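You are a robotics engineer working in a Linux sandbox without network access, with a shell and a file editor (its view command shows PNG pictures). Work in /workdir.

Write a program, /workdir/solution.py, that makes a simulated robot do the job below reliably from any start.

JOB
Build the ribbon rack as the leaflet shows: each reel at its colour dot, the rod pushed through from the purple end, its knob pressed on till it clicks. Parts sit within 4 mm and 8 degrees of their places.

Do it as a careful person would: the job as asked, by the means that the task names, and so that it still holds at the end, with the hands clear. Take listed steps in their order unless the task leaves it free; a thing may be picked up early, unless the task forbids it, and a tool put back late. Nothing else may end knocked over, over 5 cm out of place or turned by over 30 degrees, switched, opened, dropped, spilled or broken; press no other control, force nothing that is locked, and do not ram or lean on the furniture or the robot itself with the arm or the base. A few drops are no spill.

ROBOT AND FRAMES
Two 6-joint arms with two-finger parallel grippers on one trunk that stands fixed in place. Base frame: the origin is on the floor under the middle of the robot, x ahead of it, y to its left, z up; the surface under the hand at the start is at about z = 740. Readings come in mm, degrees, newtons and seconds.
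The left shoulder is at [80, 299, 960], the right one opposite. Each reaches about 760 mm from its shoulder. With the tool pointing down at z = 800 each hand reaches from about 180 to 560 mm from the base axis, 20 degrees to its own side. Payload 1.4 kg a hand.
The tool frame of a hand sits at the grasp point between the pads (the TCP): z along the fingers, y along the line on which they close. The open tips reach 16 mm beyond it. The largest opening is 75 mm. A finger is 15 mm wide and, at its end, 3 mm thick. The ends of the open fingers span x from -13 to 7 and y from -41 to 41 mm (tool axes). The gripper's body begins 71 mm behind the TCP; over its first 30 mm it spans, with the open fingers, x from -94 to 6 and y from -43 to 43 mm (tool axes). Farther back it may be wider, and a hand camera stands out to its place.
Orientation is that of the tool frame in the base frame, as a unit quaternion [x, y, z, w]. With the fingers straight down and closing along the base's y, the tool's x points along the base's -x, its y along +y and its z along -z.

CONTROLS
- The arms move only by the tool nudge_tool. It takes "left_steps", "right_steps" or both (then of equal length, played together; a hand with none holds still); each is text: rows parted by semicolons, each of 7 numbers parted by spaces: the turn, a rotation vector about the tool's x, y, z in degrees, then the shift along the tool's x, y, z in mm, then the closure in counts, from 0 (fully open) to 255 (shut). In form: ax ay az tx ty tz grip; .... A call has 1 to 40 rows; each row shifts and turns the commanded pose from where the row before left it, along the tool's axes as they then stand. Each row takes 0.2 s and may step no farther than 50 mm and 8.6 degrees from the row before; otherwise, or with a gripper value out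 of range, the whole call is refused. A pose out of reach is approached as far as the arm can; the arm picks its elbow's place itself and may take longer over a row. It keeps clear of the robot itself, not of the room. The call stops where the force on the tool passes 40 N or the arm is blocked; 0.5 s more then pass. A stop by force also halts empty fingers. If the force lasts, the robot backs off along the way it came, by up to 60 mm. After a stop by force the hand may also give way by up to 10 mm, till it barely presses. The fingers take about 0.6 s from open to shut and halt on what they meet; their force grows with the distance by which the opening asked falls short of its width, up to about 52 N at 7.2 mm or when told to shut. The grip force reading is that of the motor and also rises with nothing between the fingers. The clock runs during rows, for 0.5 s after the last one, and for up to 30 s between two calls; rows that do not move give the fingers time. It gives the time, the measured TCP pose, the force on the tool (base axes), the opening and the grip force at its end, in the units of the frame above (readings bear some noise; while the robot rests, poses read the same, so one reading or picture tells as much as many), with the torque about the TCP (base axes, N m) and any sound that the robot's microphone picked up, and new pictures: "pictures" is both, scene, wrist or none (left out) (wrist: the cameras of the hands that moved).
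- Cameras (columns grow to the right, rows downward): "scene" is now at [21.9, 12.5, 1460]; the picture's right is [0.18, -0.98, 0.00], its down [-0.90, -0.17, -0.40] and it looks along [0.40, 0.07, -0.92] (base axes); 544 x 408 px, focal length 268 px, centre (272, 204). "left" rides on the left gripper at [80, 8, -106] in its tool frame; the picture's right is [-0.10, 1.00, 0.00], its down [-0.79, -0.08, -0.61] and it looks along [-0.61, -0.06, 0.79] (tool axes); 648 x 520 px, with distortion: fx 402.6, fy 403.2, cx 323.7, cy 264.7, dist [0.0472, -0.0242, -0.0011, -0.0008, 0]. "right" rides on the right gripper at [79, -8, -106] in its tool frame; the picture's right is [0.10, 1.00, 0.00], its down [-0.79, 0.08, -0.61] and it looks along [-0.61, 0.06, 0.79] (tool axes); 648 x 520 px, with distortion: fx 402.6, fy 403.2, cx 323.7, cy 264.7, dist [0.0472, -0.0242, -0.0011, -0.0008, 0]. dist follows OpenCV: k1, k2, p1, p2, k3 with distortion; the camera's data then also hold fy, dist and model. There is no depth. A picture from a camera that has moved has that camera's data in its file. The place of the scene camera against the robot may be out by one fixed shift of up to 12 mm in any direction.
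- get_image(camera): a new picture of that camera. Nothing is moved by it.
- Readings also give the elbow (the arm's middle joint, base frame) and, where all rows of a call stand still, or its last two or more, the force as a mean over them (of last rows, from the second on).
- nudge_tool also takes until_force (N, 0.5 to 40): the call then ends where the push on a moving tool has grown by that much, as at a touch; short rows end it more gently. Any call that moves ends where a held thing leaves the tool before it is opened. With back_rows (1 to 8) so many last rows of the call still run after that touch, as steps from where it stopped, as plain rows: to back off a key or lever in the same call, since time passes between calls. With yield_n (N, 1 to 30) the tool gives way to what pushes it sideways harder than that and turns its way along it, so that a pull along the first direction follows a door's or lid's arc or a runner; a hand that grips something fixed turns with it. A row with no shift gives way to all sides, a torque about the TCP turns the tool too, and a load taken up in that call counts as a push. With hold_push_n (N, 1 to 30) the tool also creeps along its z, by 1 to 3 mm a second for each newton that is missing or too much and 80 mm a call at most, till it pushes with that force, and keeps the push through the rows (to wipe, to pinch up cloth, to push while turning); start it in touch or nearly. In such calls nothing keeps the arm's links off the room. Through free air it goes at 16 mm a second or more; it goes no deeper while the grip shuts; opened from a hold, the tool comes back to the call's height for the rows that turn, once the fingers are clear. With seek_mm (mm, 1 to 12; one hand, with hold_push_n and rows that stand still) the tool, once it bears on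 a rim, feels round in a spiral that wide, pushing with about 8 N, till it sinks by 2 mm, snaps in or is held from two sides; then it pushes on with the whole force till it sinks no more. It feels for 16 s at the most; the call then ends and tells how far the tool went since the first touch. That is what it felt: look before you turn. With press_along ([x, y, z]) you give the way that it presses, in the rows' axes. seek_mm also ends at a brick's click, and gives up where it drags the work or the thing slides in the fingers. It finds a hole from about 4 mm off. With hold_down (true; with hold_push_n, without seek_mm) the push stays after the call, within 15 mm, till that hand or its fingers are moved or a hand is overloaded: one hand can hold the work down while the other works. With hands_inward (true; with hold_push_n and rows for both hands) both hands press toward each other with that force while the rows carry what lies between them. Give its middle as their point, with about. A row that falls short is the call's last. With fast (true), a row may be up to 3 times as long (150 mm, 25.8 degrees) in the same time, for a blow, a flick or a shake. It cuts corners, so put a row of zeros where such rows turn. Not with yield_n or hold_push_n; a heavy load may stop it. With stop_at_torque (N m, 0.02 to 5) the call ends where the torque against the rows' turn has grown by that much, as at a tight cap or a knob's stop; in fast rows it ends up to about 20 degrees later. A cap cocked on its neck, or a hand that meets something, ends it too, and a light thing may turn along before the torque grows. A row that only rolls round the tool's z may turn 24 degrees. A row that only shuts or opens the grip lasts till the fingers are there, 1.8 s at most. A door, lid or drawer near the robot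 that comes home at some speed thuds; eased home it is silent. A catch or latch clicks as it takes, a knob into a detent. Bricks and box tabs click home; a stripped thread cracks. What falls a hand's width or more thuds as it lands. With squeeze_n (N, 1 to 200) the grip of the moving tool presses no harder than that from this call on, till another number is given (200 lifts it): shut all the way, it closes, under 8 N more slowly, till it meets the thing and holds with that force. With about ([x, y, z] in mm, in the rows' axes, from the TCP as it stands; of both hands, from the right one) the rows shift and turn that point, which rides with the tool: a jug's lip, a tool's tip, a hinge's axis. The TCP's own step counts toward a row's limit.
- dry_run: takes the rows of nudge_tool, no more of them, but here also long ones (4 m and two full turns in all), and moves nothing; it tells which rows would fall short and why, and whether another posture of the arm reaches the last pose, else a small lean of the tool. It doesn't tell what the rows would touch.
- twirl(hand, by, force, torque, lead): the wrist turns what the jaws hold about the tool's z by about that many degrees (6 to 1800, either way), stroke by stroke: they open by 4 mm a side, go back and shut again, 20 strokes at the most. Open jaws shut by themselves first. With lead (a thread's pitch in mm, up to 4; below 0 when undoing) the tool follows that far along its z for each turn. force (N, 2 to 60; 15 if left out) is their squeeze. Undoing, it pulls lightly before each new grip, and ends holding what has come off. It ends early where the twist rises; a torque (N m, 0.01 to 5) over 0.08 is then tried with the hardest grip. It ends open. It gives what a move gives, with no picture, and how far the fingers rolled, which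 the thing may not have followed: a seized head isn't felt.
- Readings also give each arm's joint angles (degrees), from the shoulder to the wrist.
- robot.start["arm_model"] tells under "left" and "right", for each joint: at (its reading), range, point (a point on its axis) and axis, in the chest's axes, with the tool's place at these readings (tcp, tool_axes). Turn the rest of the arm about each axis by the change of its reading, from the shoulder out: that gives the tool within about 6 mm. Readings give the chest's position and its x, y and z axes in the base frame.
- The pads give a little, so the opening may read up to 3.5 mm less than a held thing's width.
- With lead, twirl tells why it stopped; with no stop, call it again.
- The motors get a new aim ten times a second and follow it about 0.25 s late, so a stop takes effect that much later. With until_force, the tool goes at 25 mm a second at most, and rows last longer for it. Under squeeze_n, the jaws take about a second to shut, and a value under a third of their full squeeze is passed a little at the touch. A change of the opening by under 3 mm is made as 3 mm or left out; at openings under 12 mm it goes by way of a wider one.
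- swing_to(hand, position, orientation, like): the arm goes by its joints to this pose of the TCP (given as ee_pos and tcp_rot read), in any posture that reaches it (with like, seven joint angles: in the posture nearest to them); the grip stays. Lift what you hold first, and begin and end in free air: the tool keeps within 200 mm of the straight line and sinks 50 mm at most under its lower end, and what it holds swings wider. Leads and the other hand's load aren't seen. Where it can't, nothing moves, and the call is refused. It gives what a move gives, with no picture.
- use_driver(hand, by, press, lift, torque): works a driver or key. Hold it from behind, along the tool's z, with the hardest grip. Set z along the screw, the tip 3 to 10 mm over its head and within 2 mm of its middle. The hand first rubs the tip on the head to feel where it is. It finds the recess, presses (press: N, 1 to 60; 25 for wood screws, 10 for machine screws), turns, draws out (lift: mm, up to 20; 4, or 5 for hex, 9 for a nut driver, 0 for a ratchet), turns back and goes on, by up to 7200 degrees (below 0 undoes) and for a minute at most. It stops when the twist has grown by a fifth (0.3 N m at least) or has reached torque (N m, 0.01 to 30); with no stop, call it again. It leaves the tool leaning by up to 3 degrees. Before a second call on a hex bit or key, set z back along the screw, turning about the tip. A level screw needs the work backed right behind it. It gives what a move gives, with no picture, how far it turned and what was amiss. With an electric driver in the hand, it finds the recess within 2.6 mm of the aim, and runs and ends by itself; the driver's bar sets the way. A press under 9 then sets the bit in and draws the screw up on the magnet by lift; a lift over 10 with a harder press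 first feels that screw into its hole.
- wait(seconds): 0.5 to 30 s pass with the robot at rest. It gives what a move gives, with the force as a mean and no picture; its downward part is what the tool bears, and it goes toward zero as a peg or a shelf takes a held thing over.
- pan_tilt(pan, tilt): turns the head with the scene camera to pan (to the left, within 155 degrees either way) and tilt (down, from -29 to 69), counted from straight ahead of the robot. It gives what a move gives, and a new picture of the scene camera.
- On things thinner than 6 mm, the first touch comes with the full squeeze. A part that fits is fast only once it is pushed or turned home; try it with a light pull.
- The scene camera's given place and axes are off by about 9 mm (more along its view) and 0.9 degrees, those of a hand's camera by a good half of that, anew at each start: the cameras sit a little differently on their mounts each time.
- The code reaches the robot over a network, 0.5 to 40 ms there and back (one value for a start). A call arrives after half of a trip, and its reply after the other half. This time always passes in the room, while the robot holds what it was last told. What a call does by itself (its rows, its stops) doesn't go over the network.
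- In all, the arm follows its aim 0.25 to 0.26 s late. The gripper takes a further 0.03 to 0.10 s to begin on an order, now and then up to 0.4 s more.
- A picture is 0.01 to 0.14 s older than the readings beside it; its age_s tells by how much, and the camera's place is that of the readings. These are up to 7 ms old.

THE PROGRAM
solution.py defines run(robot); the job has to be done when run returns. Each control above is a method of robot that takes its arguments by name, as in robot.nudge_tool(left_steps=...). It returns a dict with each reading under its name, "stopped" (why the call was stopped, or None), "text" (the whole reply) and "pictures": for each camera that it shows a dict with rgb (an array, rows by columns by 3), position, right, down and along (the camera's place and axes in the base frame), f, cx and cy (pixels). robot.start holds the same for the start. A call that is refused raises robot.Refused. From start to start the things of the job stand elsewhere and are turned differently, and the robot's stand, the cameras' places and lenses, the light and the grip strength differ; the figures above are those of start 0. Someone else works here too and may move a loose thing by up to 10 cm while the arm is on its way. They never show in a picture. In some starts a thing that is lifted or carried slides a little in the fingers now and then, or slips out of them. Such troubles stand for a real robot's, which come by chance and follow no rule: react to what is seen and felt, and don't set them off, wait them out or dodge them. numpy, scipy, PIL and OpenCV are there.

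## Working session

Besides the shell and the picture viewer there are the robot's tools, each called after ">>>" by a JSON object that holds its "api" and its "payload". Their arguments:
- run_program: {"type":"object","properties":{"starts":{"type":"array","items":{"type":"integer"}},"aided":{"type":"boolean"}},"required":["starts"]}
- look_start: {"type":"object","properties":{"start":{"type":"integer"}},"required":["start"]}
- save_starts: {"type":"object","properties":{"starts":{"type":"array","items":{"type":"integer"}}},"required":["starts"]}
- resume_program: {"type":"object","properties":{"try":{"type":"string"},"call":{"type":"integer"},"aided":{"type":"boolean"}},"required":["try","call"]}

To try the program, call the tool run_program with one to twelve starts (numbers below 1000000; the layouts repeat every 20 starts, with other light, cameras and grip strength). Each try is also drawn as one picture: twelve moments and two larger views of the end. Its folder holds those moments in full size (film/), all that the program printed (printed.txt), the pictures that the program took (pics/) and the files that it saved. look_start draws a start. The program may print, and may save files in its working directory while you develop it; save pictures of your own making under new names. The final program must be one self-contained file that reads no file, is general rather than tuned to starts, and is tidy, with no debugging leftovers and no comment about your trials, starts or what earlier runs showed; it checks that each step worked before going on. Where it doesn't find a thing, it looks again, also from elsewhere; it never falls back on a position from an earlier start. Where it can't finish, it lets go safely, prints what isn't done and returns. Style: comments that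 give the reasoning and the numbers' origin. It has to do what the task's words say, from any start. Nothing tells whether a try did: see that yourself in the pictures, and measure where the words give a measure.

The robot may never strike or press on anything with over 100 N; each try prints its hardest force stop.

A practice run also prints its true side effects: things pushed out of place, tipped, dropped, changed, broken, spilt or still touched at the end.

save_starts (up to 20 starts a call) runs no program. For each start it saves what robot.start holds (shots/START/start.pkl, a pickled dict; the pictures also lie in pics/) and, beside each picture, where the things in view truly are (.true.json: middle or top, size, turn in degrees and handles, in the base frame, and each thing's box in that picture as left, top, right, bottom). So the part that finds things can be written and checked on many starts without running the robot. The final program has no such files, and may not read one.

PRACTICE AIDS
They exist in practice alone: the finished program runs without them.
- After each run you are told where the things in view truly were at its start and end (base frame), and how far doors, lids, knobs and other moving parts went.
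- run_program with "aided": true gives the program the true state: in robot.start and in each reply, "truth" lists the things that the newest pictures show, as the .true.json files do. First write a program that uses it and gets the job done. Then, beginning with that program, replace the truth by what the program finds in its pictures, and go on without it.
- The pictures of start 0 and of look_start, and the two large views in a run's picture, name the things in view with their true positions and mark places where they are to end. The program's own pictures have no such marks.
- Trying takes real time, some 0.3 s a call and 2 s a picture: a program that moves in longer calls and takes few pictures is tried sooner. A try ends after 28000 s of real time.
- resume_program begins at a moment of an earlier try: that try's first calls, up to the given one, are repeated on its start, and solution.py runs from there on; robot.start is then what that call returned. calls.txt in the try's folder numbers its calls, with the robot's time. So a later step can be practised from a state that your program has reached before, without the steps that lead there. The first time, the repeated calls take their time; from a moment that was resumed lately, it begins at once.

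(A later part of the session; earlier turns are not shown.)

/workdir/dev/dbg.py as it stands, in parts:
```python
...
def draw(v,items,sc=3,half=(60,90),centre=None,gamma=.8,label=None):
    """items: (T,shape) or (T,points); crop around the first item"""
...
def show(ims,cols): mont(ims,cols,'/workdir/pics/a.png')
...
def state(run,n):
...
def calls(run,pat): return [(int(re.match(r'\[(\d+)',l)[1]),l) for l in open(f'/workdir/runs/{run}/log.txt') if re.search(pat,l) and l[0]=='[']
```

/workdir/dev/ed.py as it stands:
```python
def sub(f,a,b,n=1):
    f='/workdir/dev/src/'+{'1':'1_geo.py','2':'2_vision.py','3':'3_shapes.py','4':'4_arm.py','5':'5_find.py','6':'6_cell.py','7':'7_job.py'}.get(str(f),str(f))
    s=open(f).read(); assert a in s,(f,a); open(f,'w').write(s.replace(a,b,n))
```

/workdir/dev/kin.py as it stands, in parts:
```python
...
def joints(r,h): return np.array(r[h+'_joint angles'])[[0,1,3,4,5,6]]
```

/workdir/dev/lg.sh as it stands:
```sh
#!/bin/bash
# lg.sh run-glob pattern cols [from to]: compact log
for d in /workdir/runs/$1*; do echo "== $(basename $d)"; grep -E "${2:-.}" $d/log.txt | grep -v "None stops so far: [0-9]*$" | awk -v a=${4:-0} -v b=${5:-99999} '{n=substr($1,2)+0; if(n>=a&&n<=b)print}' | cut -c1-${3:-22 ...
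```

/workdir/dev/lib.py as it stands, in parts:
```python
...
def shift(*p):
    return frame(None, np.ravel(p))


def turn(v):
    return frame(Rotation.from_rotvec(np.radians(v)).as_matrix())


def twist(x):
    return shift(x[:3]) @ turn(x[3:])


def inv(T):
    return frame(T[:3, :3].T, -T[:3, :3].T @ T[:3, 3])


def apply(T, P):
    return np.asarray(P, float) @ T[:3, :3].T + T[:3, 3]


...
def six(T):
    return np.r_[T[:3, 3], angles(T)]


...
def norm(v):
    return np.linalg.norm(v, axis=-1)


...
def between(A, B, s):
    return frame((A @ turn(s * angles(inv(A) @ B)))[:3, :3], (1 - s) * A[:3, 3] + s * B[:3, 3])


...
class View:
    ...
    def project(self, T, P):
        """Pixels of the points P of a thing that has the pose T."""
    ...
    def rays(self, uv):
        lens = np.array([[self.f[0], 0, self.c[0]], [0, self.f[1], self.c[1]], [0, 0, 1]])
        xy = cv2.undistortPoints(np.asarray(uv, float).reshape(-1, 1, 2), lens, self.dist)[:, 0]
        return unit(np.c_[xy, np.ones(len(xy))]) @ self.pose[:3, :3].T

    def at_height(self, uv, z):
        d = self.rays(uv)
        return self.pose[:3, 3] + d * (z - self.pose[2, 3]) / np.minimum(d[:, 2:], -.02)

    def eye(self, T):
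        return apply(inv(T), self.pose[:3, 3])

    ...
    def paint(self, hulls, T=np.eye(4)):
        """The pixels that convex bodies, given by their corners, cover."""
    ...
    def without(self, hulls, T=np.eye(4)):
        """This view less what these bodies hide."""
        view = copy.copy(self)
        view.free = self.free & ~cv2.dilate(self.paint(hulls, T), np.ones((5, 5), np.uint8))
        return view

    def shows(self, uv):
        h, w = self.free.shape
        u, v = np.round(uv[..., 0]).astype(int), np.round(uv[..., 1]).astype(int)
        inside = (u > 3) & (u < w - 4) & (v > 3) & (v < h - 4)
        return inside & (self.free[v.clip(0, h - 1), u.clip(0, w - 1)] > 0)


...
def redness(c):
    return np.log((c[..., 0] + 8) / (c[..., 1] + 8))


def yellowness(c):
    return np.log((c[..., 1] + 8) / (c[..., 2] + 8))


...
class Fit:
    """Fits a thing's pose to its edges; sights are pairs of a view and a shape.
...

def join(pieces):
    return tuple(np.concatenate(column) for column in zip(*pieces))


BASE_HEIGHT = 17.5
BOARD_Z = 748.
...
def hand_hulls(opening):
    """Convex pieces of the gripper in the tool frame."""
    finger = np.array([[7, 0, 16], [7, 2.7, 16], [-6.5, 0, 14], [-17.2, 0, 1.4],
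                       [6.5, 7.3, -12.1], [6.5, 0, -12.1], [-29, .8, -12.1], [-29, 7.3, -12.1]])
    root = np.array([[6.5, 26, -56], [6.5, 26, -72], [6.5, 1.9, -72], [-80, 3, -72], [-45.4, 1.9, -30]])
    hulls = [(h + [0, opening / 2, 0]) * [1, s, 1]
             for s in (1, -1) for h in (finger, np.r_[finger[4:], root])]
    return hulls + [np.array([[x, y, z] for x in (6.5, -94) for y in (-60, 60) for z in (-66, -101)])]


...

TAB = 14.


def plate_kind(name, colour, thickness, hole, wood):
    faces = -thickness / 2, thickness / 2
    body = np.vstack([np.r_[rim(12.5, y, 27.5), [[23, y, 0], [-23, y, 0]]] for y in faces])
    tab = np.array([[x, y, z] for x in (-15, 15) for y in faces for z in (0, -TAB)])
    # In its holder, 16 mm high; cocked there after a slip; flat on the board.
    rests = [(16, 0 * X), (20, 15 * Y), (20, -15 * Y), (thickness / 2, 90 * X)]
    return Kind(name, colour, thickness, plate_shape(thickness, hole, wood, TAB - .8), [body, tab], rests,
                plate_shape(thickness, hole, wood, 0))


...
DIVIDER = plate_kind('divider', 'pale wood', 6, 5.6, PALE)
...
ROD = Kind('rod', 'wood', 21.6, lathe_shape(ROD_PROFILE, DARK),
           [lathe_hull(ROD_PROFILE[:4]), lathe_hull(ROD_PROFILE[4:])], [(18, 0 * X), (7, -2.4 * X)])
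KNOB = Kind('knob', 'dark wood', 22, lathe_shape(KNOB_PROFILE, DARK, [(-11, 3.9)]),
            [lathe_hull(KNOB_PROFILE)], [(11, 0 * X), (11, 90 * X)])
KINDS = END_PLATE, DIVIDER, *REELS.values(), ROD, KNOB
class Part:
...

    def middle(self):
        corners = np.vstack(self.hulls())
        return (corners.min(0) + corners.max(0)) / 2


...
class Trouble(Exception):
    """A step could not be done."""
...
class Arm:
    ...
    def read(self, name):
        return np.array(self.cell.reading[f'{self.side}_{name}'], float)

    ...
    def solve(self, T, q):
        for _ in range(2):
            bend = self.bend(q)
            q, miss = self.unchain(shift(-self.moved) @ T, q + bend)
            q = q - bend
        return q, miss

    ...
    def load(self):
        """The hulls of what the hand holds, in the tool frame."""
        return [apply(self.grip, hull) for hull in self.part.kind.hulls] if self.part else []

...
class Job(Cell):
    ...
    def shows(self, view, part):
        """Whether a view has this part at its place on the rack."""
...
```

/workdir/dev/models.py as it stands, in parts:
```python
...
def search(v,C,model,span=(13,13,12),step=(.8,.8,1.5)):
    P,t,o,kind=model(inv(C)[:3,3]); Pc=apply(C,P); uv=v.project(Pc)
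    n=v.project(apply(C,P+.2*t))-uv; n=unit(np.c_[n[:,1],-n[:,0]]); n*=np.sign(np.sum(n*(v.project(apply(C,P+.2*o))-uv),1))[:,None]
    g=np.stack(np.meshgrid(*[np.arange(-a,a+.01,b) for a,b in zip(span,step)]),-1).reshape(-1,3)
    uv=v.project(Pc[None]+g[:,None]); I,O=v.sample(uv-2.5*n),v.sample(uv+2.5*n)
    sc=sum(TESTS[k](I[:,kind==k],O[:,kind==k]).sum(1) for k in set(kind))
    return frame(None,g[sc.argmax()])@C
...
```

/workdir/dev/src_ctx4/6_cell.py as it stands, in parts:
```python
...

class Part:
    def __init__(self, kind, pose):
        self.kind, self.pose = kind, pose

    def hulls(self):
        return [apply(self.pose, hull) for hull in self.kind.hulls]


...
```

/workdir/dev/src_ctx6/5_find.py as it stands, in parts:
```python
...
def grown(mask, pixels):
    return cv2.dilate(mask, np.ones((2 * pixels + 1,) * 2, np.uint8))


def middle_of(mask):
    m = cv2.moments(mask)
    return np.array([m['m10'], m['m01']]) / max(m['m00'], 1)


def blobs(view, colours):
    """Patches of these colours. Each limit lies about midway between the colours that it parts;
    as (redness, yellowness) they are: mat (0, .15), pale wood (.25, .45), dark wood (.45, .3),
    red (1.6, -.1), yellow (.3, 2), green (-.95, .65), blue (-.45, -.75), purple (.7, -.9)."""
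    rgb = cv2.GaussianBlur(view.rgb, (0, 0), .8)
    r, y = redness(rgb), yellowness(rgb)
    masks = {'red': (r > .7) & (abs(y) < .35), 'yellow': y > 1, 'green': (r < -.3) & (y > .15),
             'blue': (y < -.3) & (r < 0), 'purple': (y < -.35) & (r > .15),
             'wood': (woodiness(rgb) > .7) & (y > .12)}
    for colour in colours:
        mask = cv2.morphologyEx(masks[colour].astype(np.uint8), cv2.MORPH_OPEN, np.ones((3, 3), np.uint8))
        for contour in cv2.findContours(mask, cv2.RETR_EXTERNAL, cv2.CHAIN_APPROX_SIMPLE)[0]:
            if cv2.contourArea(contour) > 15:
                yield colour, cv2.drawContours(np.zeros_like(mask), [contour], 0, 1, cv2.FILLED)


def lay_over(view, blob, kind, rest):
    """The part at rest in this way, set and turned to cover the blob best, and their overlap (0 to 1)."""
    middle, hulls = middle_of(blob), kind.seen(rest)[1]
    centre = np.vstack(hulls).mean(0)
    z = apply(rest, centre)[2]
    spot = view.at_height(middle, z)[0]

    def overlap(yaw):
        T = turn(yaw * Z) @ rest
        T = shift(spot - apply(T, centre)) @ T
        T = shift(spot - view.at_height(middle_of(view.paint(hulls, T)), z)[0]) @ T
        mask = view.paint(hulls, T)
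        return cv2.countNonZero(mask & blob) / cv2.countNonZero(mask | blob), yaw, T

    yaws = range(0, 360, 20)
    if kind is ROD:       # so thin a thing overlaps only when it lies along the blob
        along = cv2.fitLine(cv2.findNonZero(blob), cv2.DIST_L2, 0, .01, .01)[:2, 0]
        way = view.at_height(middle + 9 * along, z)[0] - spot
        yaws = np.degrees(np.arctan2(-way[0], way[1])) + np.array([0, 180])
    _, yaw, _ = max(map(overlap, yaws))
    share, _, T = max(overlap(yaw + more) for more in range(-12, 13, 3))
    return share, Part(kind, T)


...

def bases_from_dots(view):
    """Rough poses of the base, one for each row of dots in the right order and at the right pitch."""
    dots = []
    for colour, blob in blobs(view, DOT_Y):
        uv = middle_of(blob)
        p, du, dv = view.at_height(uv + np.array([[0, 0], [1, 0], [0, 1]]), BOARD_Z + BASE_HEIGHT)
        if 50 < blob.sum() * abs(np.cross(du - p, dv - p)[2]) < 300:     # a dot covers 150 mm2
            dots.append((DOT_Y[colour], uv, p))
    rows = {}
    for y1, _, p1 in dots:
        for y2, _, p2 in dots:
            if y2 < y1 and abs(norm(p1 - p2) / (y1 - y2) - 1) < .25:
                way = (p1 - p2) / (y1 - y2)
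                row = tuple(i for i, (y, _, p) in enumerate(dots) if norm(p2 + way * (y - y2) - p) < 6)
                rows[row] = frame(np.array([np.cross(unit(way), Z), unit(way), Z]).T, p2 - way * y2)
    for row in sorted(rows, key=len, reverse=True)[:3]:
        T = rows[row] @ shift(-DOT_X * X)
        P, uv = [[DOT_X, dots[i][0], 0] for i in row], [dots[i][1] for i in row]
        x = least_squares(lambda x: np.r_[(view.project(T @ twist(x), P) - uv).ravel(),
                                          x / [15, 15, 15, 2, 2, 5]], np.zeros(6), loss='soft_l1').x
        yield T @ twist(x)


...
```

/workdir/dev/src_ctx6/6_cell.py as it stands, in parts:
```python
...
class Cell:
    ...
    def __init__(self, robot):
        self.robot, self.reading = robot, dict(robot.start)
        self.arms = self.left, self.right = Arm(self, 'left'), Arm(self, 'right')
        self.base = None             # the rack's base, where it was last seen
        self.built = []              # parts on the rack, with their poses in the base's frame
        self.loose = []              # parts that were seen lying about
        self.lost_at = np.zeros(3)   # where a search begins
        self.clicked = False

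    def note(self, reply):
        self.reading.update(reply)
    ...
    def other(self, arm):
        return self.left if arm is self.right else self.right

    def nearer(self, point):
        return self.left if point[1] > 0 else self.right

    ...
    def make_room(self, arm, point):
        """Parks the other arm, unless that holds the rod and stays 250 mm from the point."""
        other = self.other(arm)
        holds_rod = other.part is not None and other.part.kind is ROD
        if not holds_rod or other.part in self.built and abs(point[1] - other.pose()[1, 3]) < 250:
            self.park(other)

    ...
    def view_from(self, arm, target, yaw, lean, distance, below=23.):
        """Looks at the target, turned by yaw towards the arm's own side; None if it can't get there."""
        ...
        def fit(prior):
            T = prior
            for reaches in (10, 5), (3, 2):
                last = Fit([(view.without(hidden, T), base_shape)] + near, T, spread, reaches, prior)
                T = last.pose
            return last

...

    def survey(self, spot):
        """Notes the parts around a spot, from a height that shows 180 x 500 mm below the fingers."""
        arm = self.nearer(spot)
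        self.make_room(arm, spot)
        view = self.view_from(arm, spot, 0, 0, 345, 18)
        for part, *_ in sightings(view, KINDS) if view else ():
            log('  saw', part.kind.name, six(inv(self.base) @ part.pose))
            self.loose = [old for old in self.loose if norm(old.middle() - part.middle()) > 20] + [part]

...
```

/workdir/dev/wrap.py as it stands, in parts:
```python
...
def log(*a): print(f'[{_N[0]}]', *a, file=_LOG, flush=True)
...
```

View /workdir/pics/a.png

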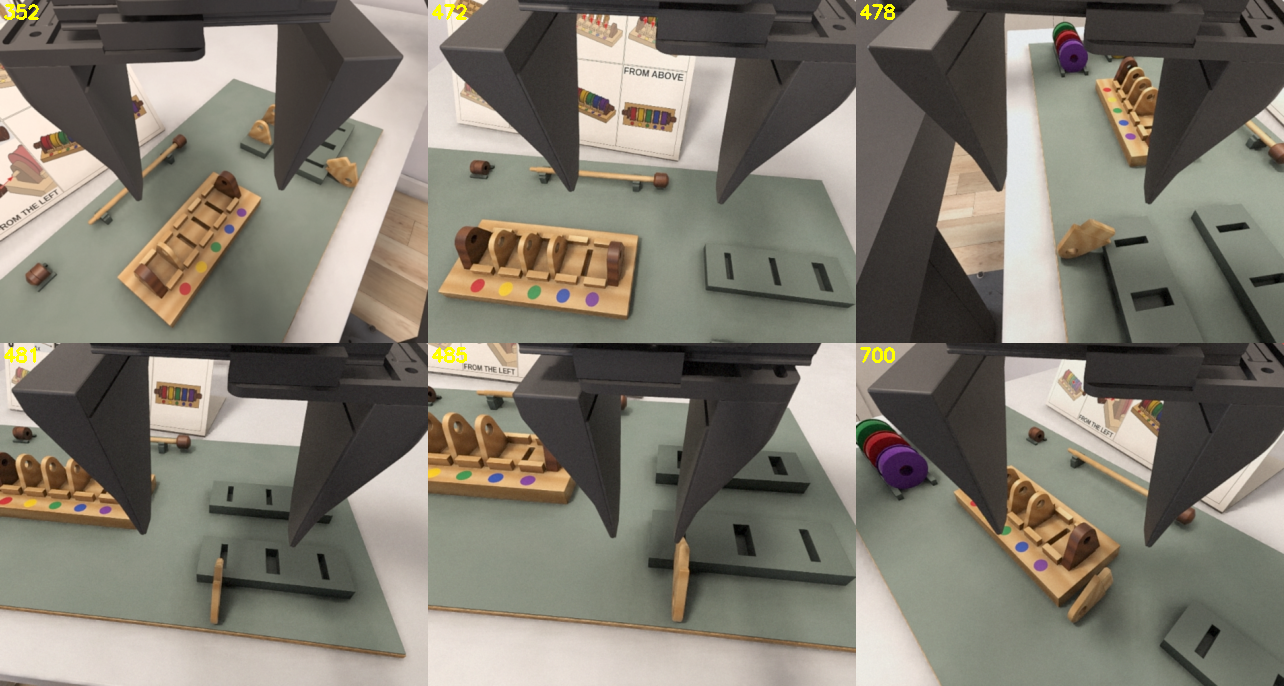

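```bash
cd /workdir; dev/py <<'P'
import glob,re,pickle
for d in ['020_start23','020_start37','022_start43','025_start100','025_start105']:
    d='runs/'+d
    L=open(d+'/log.txt').read().split('\n')
    took=None
    for l in L:
        if ' took ' in l: took=(int(re.match(r'\[(\d+)',l)[1]),l.split('took')[1][:14])
        if '>>' in l and 'left the tool' in l:
            n=int(re.match(r'\[(\d+)',l)[1])
            try:
                J=pickle.load(open(d+'/joints.pkl','rb'))
                js=[j for j in J if took[0]<=j['n']<=n]
                print(d,took,n,[(j['n']-took[0],round(j['t']-js[0]['t'],1),(j['T'][:3,3]-js[0]['T'][:3,3]).round().astype(int).tolist()) for j in js][-4:])
            except Exception as e: print(d,took,n,e)
P
dev/lg.sh 025_start103 "TROUBLE|knob|pitch" 150 750 830 | grep -v guess
```

```text
runs/020_start23 (574, ' knob 19.3 [ 0') 577 [(0, 0.0, [0, 0, 0]), (1, 2.1, [-1, 0, 20]), (2, 4.5, [13, -2, 92]), (3, 6.9, [-124, -17, 85])]
runs/020_start37 (115, ' end plate 11.') 117 [Errno 2] No such file or directory: 'runs/020_start37/joints.pkl'
runs/022_start43 (534, ' red reel 21.4') 536 [(0, 0.0, [0, 0, 0]), (1, 1.6, [0, 0, 21]), (2, 3.0, [-1, 0, 83])]
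runs/025_start100 (255, ' divider 5.7 [') 260 [(1, 1.6, [0, 0, 21]), (2, 3.2, [0, 0, 72]), (4, 4.9, [50, 85, 72]), (5, 6.0, [50, 87, 45])]
runs/025_start105 (340, ' divider 5.6 [') 342 [(0, 0.0, [0, 0, 0]), (1, 1.6, [2, 2, 22]), (2, 3.4, [2, 2, 74])]
runs/025_start105 (489, ' divider 5.5 [') 676 [(180, 188.2, [98, 88, 48]), (182, 192.4, [78, 277, 161]), (186, 197.3, [-2, 518, 144]), (187, 198.3, [96, 86, 76])]
== 025_start103
[771] found knob [134.33 159.83 -6.65 -0.09 -0.05 -0.18]
[771] pitch 0 up 11.815897106081366
[776] refine knob [4.99 0.52 -0.33 -0. 0. 0.39] 40 0.93
[790] TROUBLE the fingers do not get down around the knob
[800] saw knob [134.29 159.95 -5.36 0.12 0. -1.29]
[806] found knob [134.61 160.41 -5.36 0.07 -0. 0.07]
[806] pitch 0 up 11.818652982332992
[811] refine knob [4.27 1.44 -1.06 0. 0. 0.21] 39 0.91
[822] took knob 21.0 [0.86 -0.22 0.89 0.2 -0.52 -0.02]
[828] grip knob [0.1 -0.1 0.3 -0.02 -0. 0.01] 19 0.76 19
```

```bash
cd /workdir
dev/py <<'P'
import glob,re,collections
R=collections.defaultdict(list); G=collections.defaultdict(list); F=collections.defaultdict(list)
for d in sorted(glob.glob('runs/02[45]*')):
    gs=[]
    for l in open(d+'/log.txt'):
        m=re.search(r'guess (.*?) ([\d.]+) \[(.*?)\]',l)
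        if m: gs.append((float(m[2]),m[3]))
        m=re.search(r'found (.*?) \[',l)
        if m: R[m[1].split()[-1]].append(max(gs)); gs=[]
        m=re.search(r' grip (.*?) \[.*\] (\d+) ([\d.]+)',l)
        if m and not ('start100' in d or 'start105' in d): G[m[1].split()[-1]].append(float(m[3]))
        m=re.search(r' refine (.*?) \[(.*)\] (\d+) ([\d.]+)',l)
        if m: F[m[1].split()[-1]].append((float(m[4]),*map(float,m[2].split()[:3])))
for k,v in R.items(): print(k,len(v),sorted(v)[:6])
for k,v in G.items(): print('grip',k,len(v),sorted(v)[:8])
for k,v in F.items(): v=np.array(v); print('refine',k,len(v),np.sort(v[:,0])[:5],v[:,1:].mean(0),v[:,1:].std(0))
j=state('025_start103',776); print(j.left.limits.T, six(j.left.mount), j.left.points)
P
dev/v.py 025_start103 3 0.66 768 771 776
```

```text
plate 32 [(0.78, '62, 68'), (0.81, '58, 76'), (0.87, '65, 76'), (0.88, '69, 83'), (0.89, '73, 75'), (0.9, '73, 75')]
divider 67 [(0.6, '17, 86'), (0.6, '19, 73'), (0.73, '88, 35'), (0.8, '46, 76'), (0.86, '50, 106'), (0.86, '52, 104')]
reel 70 [(0.76, '75, 62'), (0.8, '65, 75'), (0.8, '82, 58'), (0.81, '82, 58'), (0.81, '86, 56'), (0.84, '75, 69')]
rod 14 [(0.79, '124, 110'), (0.84, '130, 130'), (0.88, '137, 142'), (0.88, '146, 127'), (0.88, '148, 132'), (0.88, '151, 129')]
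knob 15 [(0.8, '54, 32'), (0.81, '46, 48'), (0.86, '52, 40'), (0.89, '50, 47'), (0.9, '56, 40'), (0.9, '56, 42')]
grip plate 41 [0.75, 0.76, 0.77, 0.79, 0.81, 0.83, 0.84, 0.84]
grip divider 75 [0.82, 0.83, 0.83, 0.84, 0.85, 0.86, 0.88, 0.88]
grip reel 70 [0.49, 0.52, 0.54, 0.6, 0.61, 0.62, 0.62, 0.64]
grip rod 14 [0.86, 0.9, 0.93, 0.93, 0.94, 0.95, 0.96, 0.98]
grip knob 14 [0.76, 0.85, 0.92, 0.96, 0.97, 1.0, 1.0, 1.0]
refine plate 32 [0.85 0.86 0.86 0.88 0.89] [-0.18  0.63 -0.65] [0.74 0.57 0.79]
refine divider 67 [0.57 0.68 0.74 0.74 0.78] [-0.8   0.6   0.02] [0.81 0.58 0.74]
refine reel 70 [0.68 0.73 0.74 0.76 0.78] [ 1.04 -0.19 -1.51] [0.81 0.74 0.83]
refine rod 14 [0.84 0.88 0.88 0.89 0.92] [-0.73  0.42 -4.19] [0.94 0.9  1.27]
refine knob 15 [0.86 0.91 0.91 0.93 0.93] [ 0.9   0.61 -1.85] [1.74 0.68 1.26]
[[-148.  -88.    2.  -88.    2. -118.]
 [ 173.  118.  175.   88.  178.  118.]] [  78.36    8.74 -106.48  -28.12  -31.46   91.5 ] [[  59.8  299.9  918.9]
 [  77.7  291.   959.8]
 [ 110.6  274.8 1221.2]
 [ 333.8  164.6 1261.9]
 [ 370.   146.7 1188.3]
 [ 334.8  163.7 1152.6]]
```

View /workdir/pics/a.png

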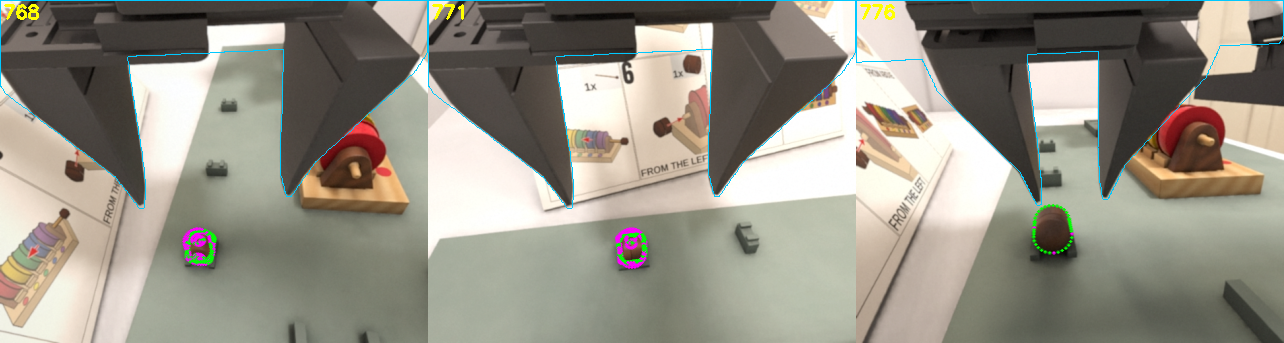

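```bash
cd /workdir; python - <<'E'
import sys; sys.path.insert(0,'dev')
from ed import sub
# ---------------- shapes
sub(3,'''    # In its holder, 16 mm high; cocked there after a slip; flat on the board.
    rests = [(16, 0 * X), (20, 15 * Y), (20, -15 * Y), (thickness / 2, 90 * X)]
''','''    # In its holder, 16 mm high; cocked there after a slip; on its sloping side; flat on the board.
    rests = [(16, 0 * X), (20, 15 * Y), (21.5, ON_SIDE * Y), (thickness / 2, 90 * X)]
''')
sub(3,"TAB = 14.\n","TAB = 14.\nON_SIDE = 110.5\n")
sub(3,'''class Part:
''','''def box(xs, ys, zs):
    return np.array([[x, y, z] for x in xs for y in ys for z in zs], float)


# The base, 2 mm too large, and the rails on it that keep the reels from rolling.
BASE_HULLS = [box((-46, 46), (-102, 102), (-BASE_HEIGHT, 1)), box((-20, 28), (-74, 74), (0, 9))]


class Part:
''')
sub(3,"return hulls + [np.array([[x, y, z] for x in (6.5, -94) for y in (-60, 60) for z in (-66, -101)])]","return hulls + [box((6.5, -94), (-60, 60), (-66, -101))]")
sub(3,"tab = np.array([[x, y, z] for x in (-15, 15) for y in faces for z in (0, -TAB)])","tab = box((-15, 15), faces, (0, -TAB))")
sub(3,'''def box(xs, ys, zs):
    return np.array([[x, y, z] for x in xs for y in ys for z in zs], float)


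''','')
sub(3,'''def join(pieces):''','''def box(xs, ys, zs):
    return np.array([[x, y, z] for x in xs for y in ys for z in zs], float)


def join(pieces):''')
sub(3,'''    def middle(self):
''','''    def bottom(self):
        return np.vstack(self.hulls())[:, 2].min()

    def middle(self):
''')
# ---------------- finding
s=open('dev/src/5_find.py').read()
a=s.index("def lay_over("); b=s.index("def bases_from_dots")
new='''def overlap(view, blob, hulls, T):
    """How well these bodies cover the blob, from 0 to 1; what the view hides doesn't count."""
    mask = view.paint(hulls, T) & view.free
    return cv2.countNonZero(mask & blob) / cv2.countNonZero(mask | blob)


def lay_over(view, blob, kind, rest):
    """The part at rest in this way, set and turned to cover the blob best, and their overlap."""
    middle, hulls = middle_of(blob), kind.seen(rest)[1]
    centre = np.vstack(hulls).mean(0)
    z = apply(rest, centre)[2]
    spot = view.at_height(middle, z)[0]

    def laid(yaw):
        T = turn(yaw * Z) @ rest
        T = shift(spot - apply(T, centre)) @ T
        T = shift(spot - view.at_height(middle_of(view.paint(hulls, T)), z)[0]) @ T
        return overlap(view, blob, hulls, T), yaw, T

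    yaws = range(0, 360, 20)
    if kind is ROD:       # so thin a thing overlaps only when it lies along the blob
        along = cv2.fitLine(cv2.findNonZero(blob), cv2.DIST_L2, 0, .01, .01)[:2, 0]
        way = view.at_height(middle + 9 * along, z)[0] - spot
        yaws = np.degrees(np.arctan2(-way[0], way[1])) + np.array([0, 180])
    _, yaw, _ = max(map(laid, yaws))
    share, _, T = max(laid(yaw + more) for more in range(-12, 13, 3))
    return share, Part(kind, T)


def sightings(view, kinds, rack):
    """For each blob that lies on the mat and shows as a whole, the parts that it may be, best first.
    Wood can't be told from the rack, so there the rack is masked."""
    edge, bare = grown(1 - view.free, 2), view.without(rack)
    edge[[0, -1]] = edge[:, [0, -1]] = 1
    # The mat is greener than the leaflet, whose drawings look much like the parts.
    mat = (yellowness(view.rgb) - redness(view.rgb) > .1) & (redness(view.rgb) < .05) | (bare.free < view.free)
    for colour in {kind.colour.split()[-1] for kind in kinds}:
        seen = bare if colour == 'wood' else view
        for _, blob in blobs(seen, [colour]):
            inside = view.rgb[blob > 0]
            if len(inside) < 150 or (blob & edge).any() or mat[grown(blob, 9) > grown(blob, 4)].mean() < .35:
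                continue
            shade = 'pale ' if np.median(yellowness(inside) - redness(inside)) > .04 else 'dark '
            laid = [lay_over(seen, blob, kind, rest) for kind in kinds for rest in kind.rests
                    if kind.colour in (colour, shade + colour)]
            laid.sort(key=lambda each: -each[0])
            if laid and laid[0][0] > .45:
                yield [part for share, part in laid if share > max(.45, laid[0][0] - .12)]


def at_rest(view, T, z):
    """A quarter pixel of blur passes for 3 mm of distance, so the height that a part rests at is
    surer than what its size tells: within 7 mm, T is slid to z along the line of sight."""
    ray, rise = T[:3, 3] - view.pose[:3, 3], z - T[2, 3]
    return shift(ray * rise / ray[2]) @ T if abs(rise) < 7 else T


def fit_each(views, shape, T, spread):
    """A pose has to hold in all views, but for the shift that the arm's own error explains.
    Gives each view's fit, the count of all, and their share."""
    fits = [Fit([(view, shape)], T, spread, (6, 3, 2)) for view in views]
    count = sum(fit.count for fit in fits)
    return fits, count, count / max(30, sum(fit.shown for fit in fits))


def resting(views, kind, guesses):
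    """Of guesses at one of the part's usual rests, each from one view, the best: pose, count and share."""
    best = None, 0, 0
    for view, rest in guesses:
        shape, spin = kind.seen(rest)[0], .01 if kind.round else 2
        T = Fit([(view, shape)], rest, (4, 4, 4, 1, spin, 6), (6, 3, 2)).pose
        fits, count, share = fit_each(views, shape, T, (2, 2, 2, .5, spin / 4, 1))
        log('    guess', kind.name, round(share, 2), [fit.count for fit in fits], six(T))
        if share > best[2]:
            poses = [at_rest(other, fit.pose, rest[2, 3]) for other, fit in zip(views, fits)]
            best = between(poses[0], poses[-1], .5), count, share
    return best


def attitudes(kind):
    """Turns about 20 degrees apart, with the axes spread over the sphere by the golden angle."""
    n = np.arange(100 if kind is KNOB else 50)      # the others are the same on both faces
    return [turn(yaw * Z) @ turn(up * X) @ turn(spin * Y)
            for yaw, up in zip(137.5 * n, np.degrees(np.arcsin(.99 - n / 50)))
            for spin in range(0, 360, 360 if kind.round else 20)]


def tumbled(views, kind, near, guesses, others):
    """Like resting, for a part that has fallen and may lie or lean in any way. It is set where the
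    lines of sight to its blobs meet, and then shifted and turned till it covers them best."""
    centre, size = np.vstack(kind.hulls).mean(0), np.ptp(np.vstack(kind.hulls), axis=0).max()
    patches, planes, through = [], [], []
    for view in views:
        view = view.without(others) if 'wood' in kind.colour else view
        about = view.paint([near + box(*[(-size / 2, size / 2)] * 2, (-10, 10))])
        found = [blob for _, blob in blobs(view, kind.colour.split()[-1:])]
        blob = max(found, key=lambda blob: (blob & about).sum(), default=None)
        if blob is not None and (blob & about).sum() > 100:
            patches.append((view, blob))
            ray = view.rays(middle_of(blob))[0]
            planes.append(np.eye(3) - np.outer(ray, ray))
            through.append(planes[-1] @ view.pose[:3, 3])
    if len(patches) < 2:
        return None, 0, 0

    def cover(T):
        sunk = max(0, BOARD_Z - 2 - Part(kind, T).bottom())
        return np.mean([overlap(view, blob, kind.hulls, T) for view, blob in patches]) - .02 * sunk

    def climb(T):
        best, degrees = cover(T), 100 / size      # the turn that moves its ends by about 1 mm
        for step in 4, 4, 4, 2, 2, 2, 1, 1, .5:
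            for x in step * np.r_[np.eye(6), -np.eye(6)] * np.repeat([1, degrees], 3):
                moved = T @ shift(centre) @ twist(x) @ shift(-centre)
                if (covered := cover(moved)) > best:
                    best, T = covered, moved
        return best, T

    spot = np.linalg.solve(sum(planes), sum(through))
    starts = [] if kind is ROD else [shift(spot) @ R @ shift(-centre) for R in attitudes(kind)]
    starts = sorted(starts, key=cover)[-14:] + [T for _, T in guesses]
    climbed = sorted(map(climb, starts), key=lambda each: -each[0])[:6]
    best = None, 0, 0
    for covered, T in climbed:
        if covered > max(.55, climbed[0][0] - .08):
            spin = .01 if kind.round else 1
            T = Fit([(view, kind.shape) for view in views], T, (2, 2, 2, 3, 3 * spin, 3), (5, 3)).pose
            fits, count, share = fit_each(views, kind.shape, T, (1.5, 1.5, 1.5, 1, spin, 1))
            log('    tumbled', kind.name, round(covered, 2), round(share, 2), [fit.count for fit in fits], six(T))
            if count > best[1]:
                best = between(fits[0].pose, fits[-1].pose, .5), count, share
    return best


def make_out(views, kind, near, rack, others):
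    """The part of this kind that these close views show near a point, or None. At a usual rest
    about 90 % of its outline fits; a part that has tumbled can pass for that to 75 %."""
    guesses = [(view, part.pose) for view in views for parts in sightings(view, [kind], rack)
               for part in parts if norm(part.middle() - near) < 30]
    if kind is KNOB:      # its two ends differ too little for the blob to tell
        guesses += [(view, T @ turn(180 * Z)) for view, T in guesses]
    pose, count, share = resting(views, kind, guesses)
    if share < .85:
        fallen = tumbled(views, kind, near, guesses, rack + others)
        if fallen[1] > 1.1 * count or share < .6:
            pose, count, share = fallen
    return Part(kind, pose) if share > .45 else None


'''
open('dev/src/5_find.py','w').write(s[:a]+new+s[b:])
sub(5,"mask = cv2.morphologyEx(masks[colour].astype(np.uint8), cv2.MORPH_OPEN, np.ones((3, 3), np.uint8))","mask = cv2.morphologyEx(masks[colour] * view.free, cv2.MORPH_OPEN, np.ones((3, 3), np.uint8))")
# ---------------- cell
s=open('dev/src/6_cell.py').read()
a=s.index("    def survey(self, spot):")
new='''    def rack(self):
        return [apply(self.base, hull) for hull in BASE_HULLS + [h for part in self.built for h in part.hulls()]]

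    def neighbours(self, part):
        return [hull for other in self.loose if norm(other.middle() - part.middle()) > 35 for hull in other.hulls()]

    def survey(self, spot):
        """Notes the parts around a spot, from a height that shows 180 x 500 mm below the fingers."""
        arm = self.nearer(spot)
        self.make_room(arm, spot)
        view = self.view_from(arm, spot, 0, 0, 345, 18)
        if view is None:
            return None
        view = view.without([apply(arm.pose(), hull) for hull in arm.load()])
        kinds = [kind for kind in KINDS if not kind.round or all(part.kind is not kind for part in self.built)]
        for parts in sightings(view, kinds, self.rack()):
            log('  saw', [part.kind.name for part in parts], six(inv(self.base) @ parts[0].pose))
            self.loose = [old for old in self.loose if norm(old.middle() - parts[0].middle()) > 20]
            self.loose += {part.kind: part for part in reversed(parts)}.values()
        return view

    def inspect(self, arm, part):
        """The part as close views from different sides have it, or None if it isn't there.
        Two views will do if neither the rack nor a finger gets in their way."""
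        self.make_room(arm, part.middle())
        clear, hidden = [], []
        for yaw in 75, 0, 40, -30, -60:
            view = len(clear) < 2 and self.view_from(arm, part.middle(), yaw, 8, 330 if part.kind is ROD else 240, 21)
            if view:
                shown = view.without(self.rack()).shows(view.project(np.eye(4), np.vstack(part.hulls())))
                (clear if shown.mean() > .85 else hidden).append(view)
        found = make_out(clear + hidden, part.kind, part.middle(), self.rack(), self.neighbours(part))
        on_rack = [apply(self.base, built.middle()) for built in self.built if built.kind is part.kind]
        return found if found and all(norm(found.middle() - middle) > 8 for middle in on_rack) else None

    def find(self, kind, arm=None):
        """A loose part of this kind. Of several, one that has gone astray comes first, and else the
        nearest, as the hand's camera has to pass over it to get at the others. If it is not where it was
        seen, the board is searched, and once more from other spots, as something may have hidden it."""
        def turn_of(part):
            return norm(part.middle() - self.lost_at) if self.astray else part.pose[0, 3]

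        spots = []
        for xs, ys in ((-50, 90), (-240, 0, 240)), ((-120, 20, 140), (-320, -120, 120, 320)):
            spots += sorted((apply(self.base, [x, y, -BASE_HEIGHT]) for x in xs for y in ys),
                            key=lambda spot: norm(spot - self.lost_at))
        for spot in [None] + spots:
            if spot is not None:
                self.survey(spot)
            for seen in sorted((part for part in self.loose if part.kind is kind), key=turn_of):
                self.loose.remove(seen)
                part = self.inspect(arm or self.nearer(seen.middle()), seen)
                self.lost_at = (part or seen).middle()
                if part is not None:
                    log('found', kind.name, six(inv(self.base) @ part.pose))
                    self.loose = [old for old in self.loose if norm(old.middle() - part.middle()) > 20]
                    return part
        raise Trouble(f'the {kind.name} is nowhere to be seen')

'''
open('dev/src/6_cell.py','w').write(s[:a]+new)
sub(6,"        self.clicked = False\n\n","        self.astray = False          # whether a part has slipped and lies about\n        self.clicked = False\n\n")
E
dev/mk.sh; dev/py <<'P'
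import time
for run,ns,nf,kind in (('025_start100',(392,395),395,DIVIDER),('025_start105',(478,481),481,DIVIDER),('025_start105',None,None,DIVIDER)):
    V=load(run)
    if ns is None:
        nf=calls(run,'found divider')[-1][0]; ns=[n for n in V if nf-12<n<=nf]
    j=state(run,nf-1); near=j.lost_at; LOG.clear(); t=time.time()
    p=make_out([V[n] for n in ns],kind,near,j.rack(),[])
    print(run,ns,time.time()-t)
    for l in LOG: print(*l)
    print(six(p.pose),p.pose[:3,2],p.bottom()-BOARD_Z)
    ims=globals().get('ims',[])+[draw(V[n],[(p.pose,kind.shape)],3,(60,50)) for n in ns[-2:]]
show(ims,3)
P
```

```text
025_start100 (392, 395) 5.418167591094971
    guess divider 0.36 [33, 25] [ 342.96  -86.26  770.68 -146.46   -3.73  101.65]
    guess divider 0.14 [22, 0] [325.4  -94.94 769.36   1.76  14.81  -9.45]
    guess divider 0.14 [17, 4] [327.74 -94.52 764.3    0.01   0.06 -17.16]
    guess divider 0.83 [63, 77] [321.6  -84.2  768.47  -5.84 110.37   2.87]
    guess divider 0.6 [17, 86] [ 324.7   -83.85  764.32    0.03   -1.38 -175.48]
    guess divider 0.59 [19, 88] [ 325.    -83.71  767.7    23.26   -0.33 -173.82]
    tumbled divider 0.96 0.85 [65, 78] [321.77 -84.04 770.45  -6.09 110.38   3.29]
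    tumbled divider 0.94 0.85 [68, 72] [321.63 -84.04 769.25  -5.72 108.13   3.83]
[321.59 -83.79 769.5   -5.69 110.35   2.98] [ 0.93  0.08 -0.35] -0.6449623382683285
025_start105 (478, 481) 7.403885126113892
    guess divider 0.33 [35, 26] [ 287.97 -115.34  769.01  143.73    3.17  -99.12]
    guess divider 0.17 [20, 6] [ 271.28 -127.27  768.08   -0.43   14.74    9.04]
    guess divider 0.37 [35, 23] [ 276.88 -124.55  764.36   -0.25   -0.08 -167.65]
    guess divider 0.58 [21, 74] [ 291.16 -120.8   770.26 -147.06    2.09  102.06]
    guess divider 0.52 [8, 73] [ 267.26 -120.88  767.65    0.52   14.85   -0.76]
    guess divider 0.6 [19, 73] [ 272.55 -120.8   763.08   -0.04   -0.38  179.  ]
    tumbled divider 0.93 0.94 [73, 82] [ 282.52 -120.92  782.65   -1.28 -138.     -0.86]
    tumbled divider 0.93 0.94 [73, 82] [ 282.6  -120.92  782.63   -1.27 -137.7    -0.84]
    tumbled divider 0.93 0.95 [75, 82] [ 282.62 -120.92  782.6  -167.21    1.55   64.9 ]
    tumbled divider 0.92 0.98 [79, 81] [ 282.61 -120.91  782.57   -1.21 -137.15   -0.74]
    tumbled divider 0.92 0.95 [76, 81] [ 282.49 -120.92  782.7  -167.62    1.59   63.64]
    tumbled divider 0.92 0.94 [73, 82] [ 282.56 -120.94  782.69   -1.28 -137.58   -0.81]
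[ 282.76 -120.83  782.49   -1.12 -137.24   -0.75] [-0.68  0.02 -0.73] 1.875511471554546
025_start105 [694, 697, 700, 703] 2.806607723236084
    guess divider 0.34 [31, 18, 35, 23] [370.37 -38.2  769.63  -4.51 110.7    4.91]
    guess divider 0.14 [23, 0, 21, 0] [370.82 -45.58 768.01   1.48  14.79  -6.64]
    guess divider 0.4 [7, 73, 15, 27] [368.49 -35.77 766.14  -0.51  15.03  -1.7 ]
    guess divider 0.92 [68, 116, 77, 71] [ 390.76  -36.26  770.01 -147.59    2.03  102.38]
    guess divider 0.45 [10, 79, 21, 29] [373.59 -35.94 762.18  -0.03   0.95 178.47]
    guess divider 0.4 [38, 28, 37, 24] [369.76 -36.78 770.47  -0.3  110.33   3.42]
    guess divider 0.21 [20, 0, 38, 5] [366.44 -41.36 768.     1.32  14.92  -2.39]
    guess divider 0.25 [28, 9, 32, 14] [373.79 -41.28 764.91  -0.03   0.01 173.5 ]
    guess divider 0.86 [51, 116, 72, 73] [ 389.89  -36.53  767.98  148.02   -1.76 -101.95]
    guess divider 0.18 [8, 1, 16, 34] [367.13 -30.86 768.98  -0.22  15.54   0.61]
[ 390.26  -36.3   769.5  -147.44    1.88  102.36] [-0.94  0.02 -0.35] -0.6175695466939715
```

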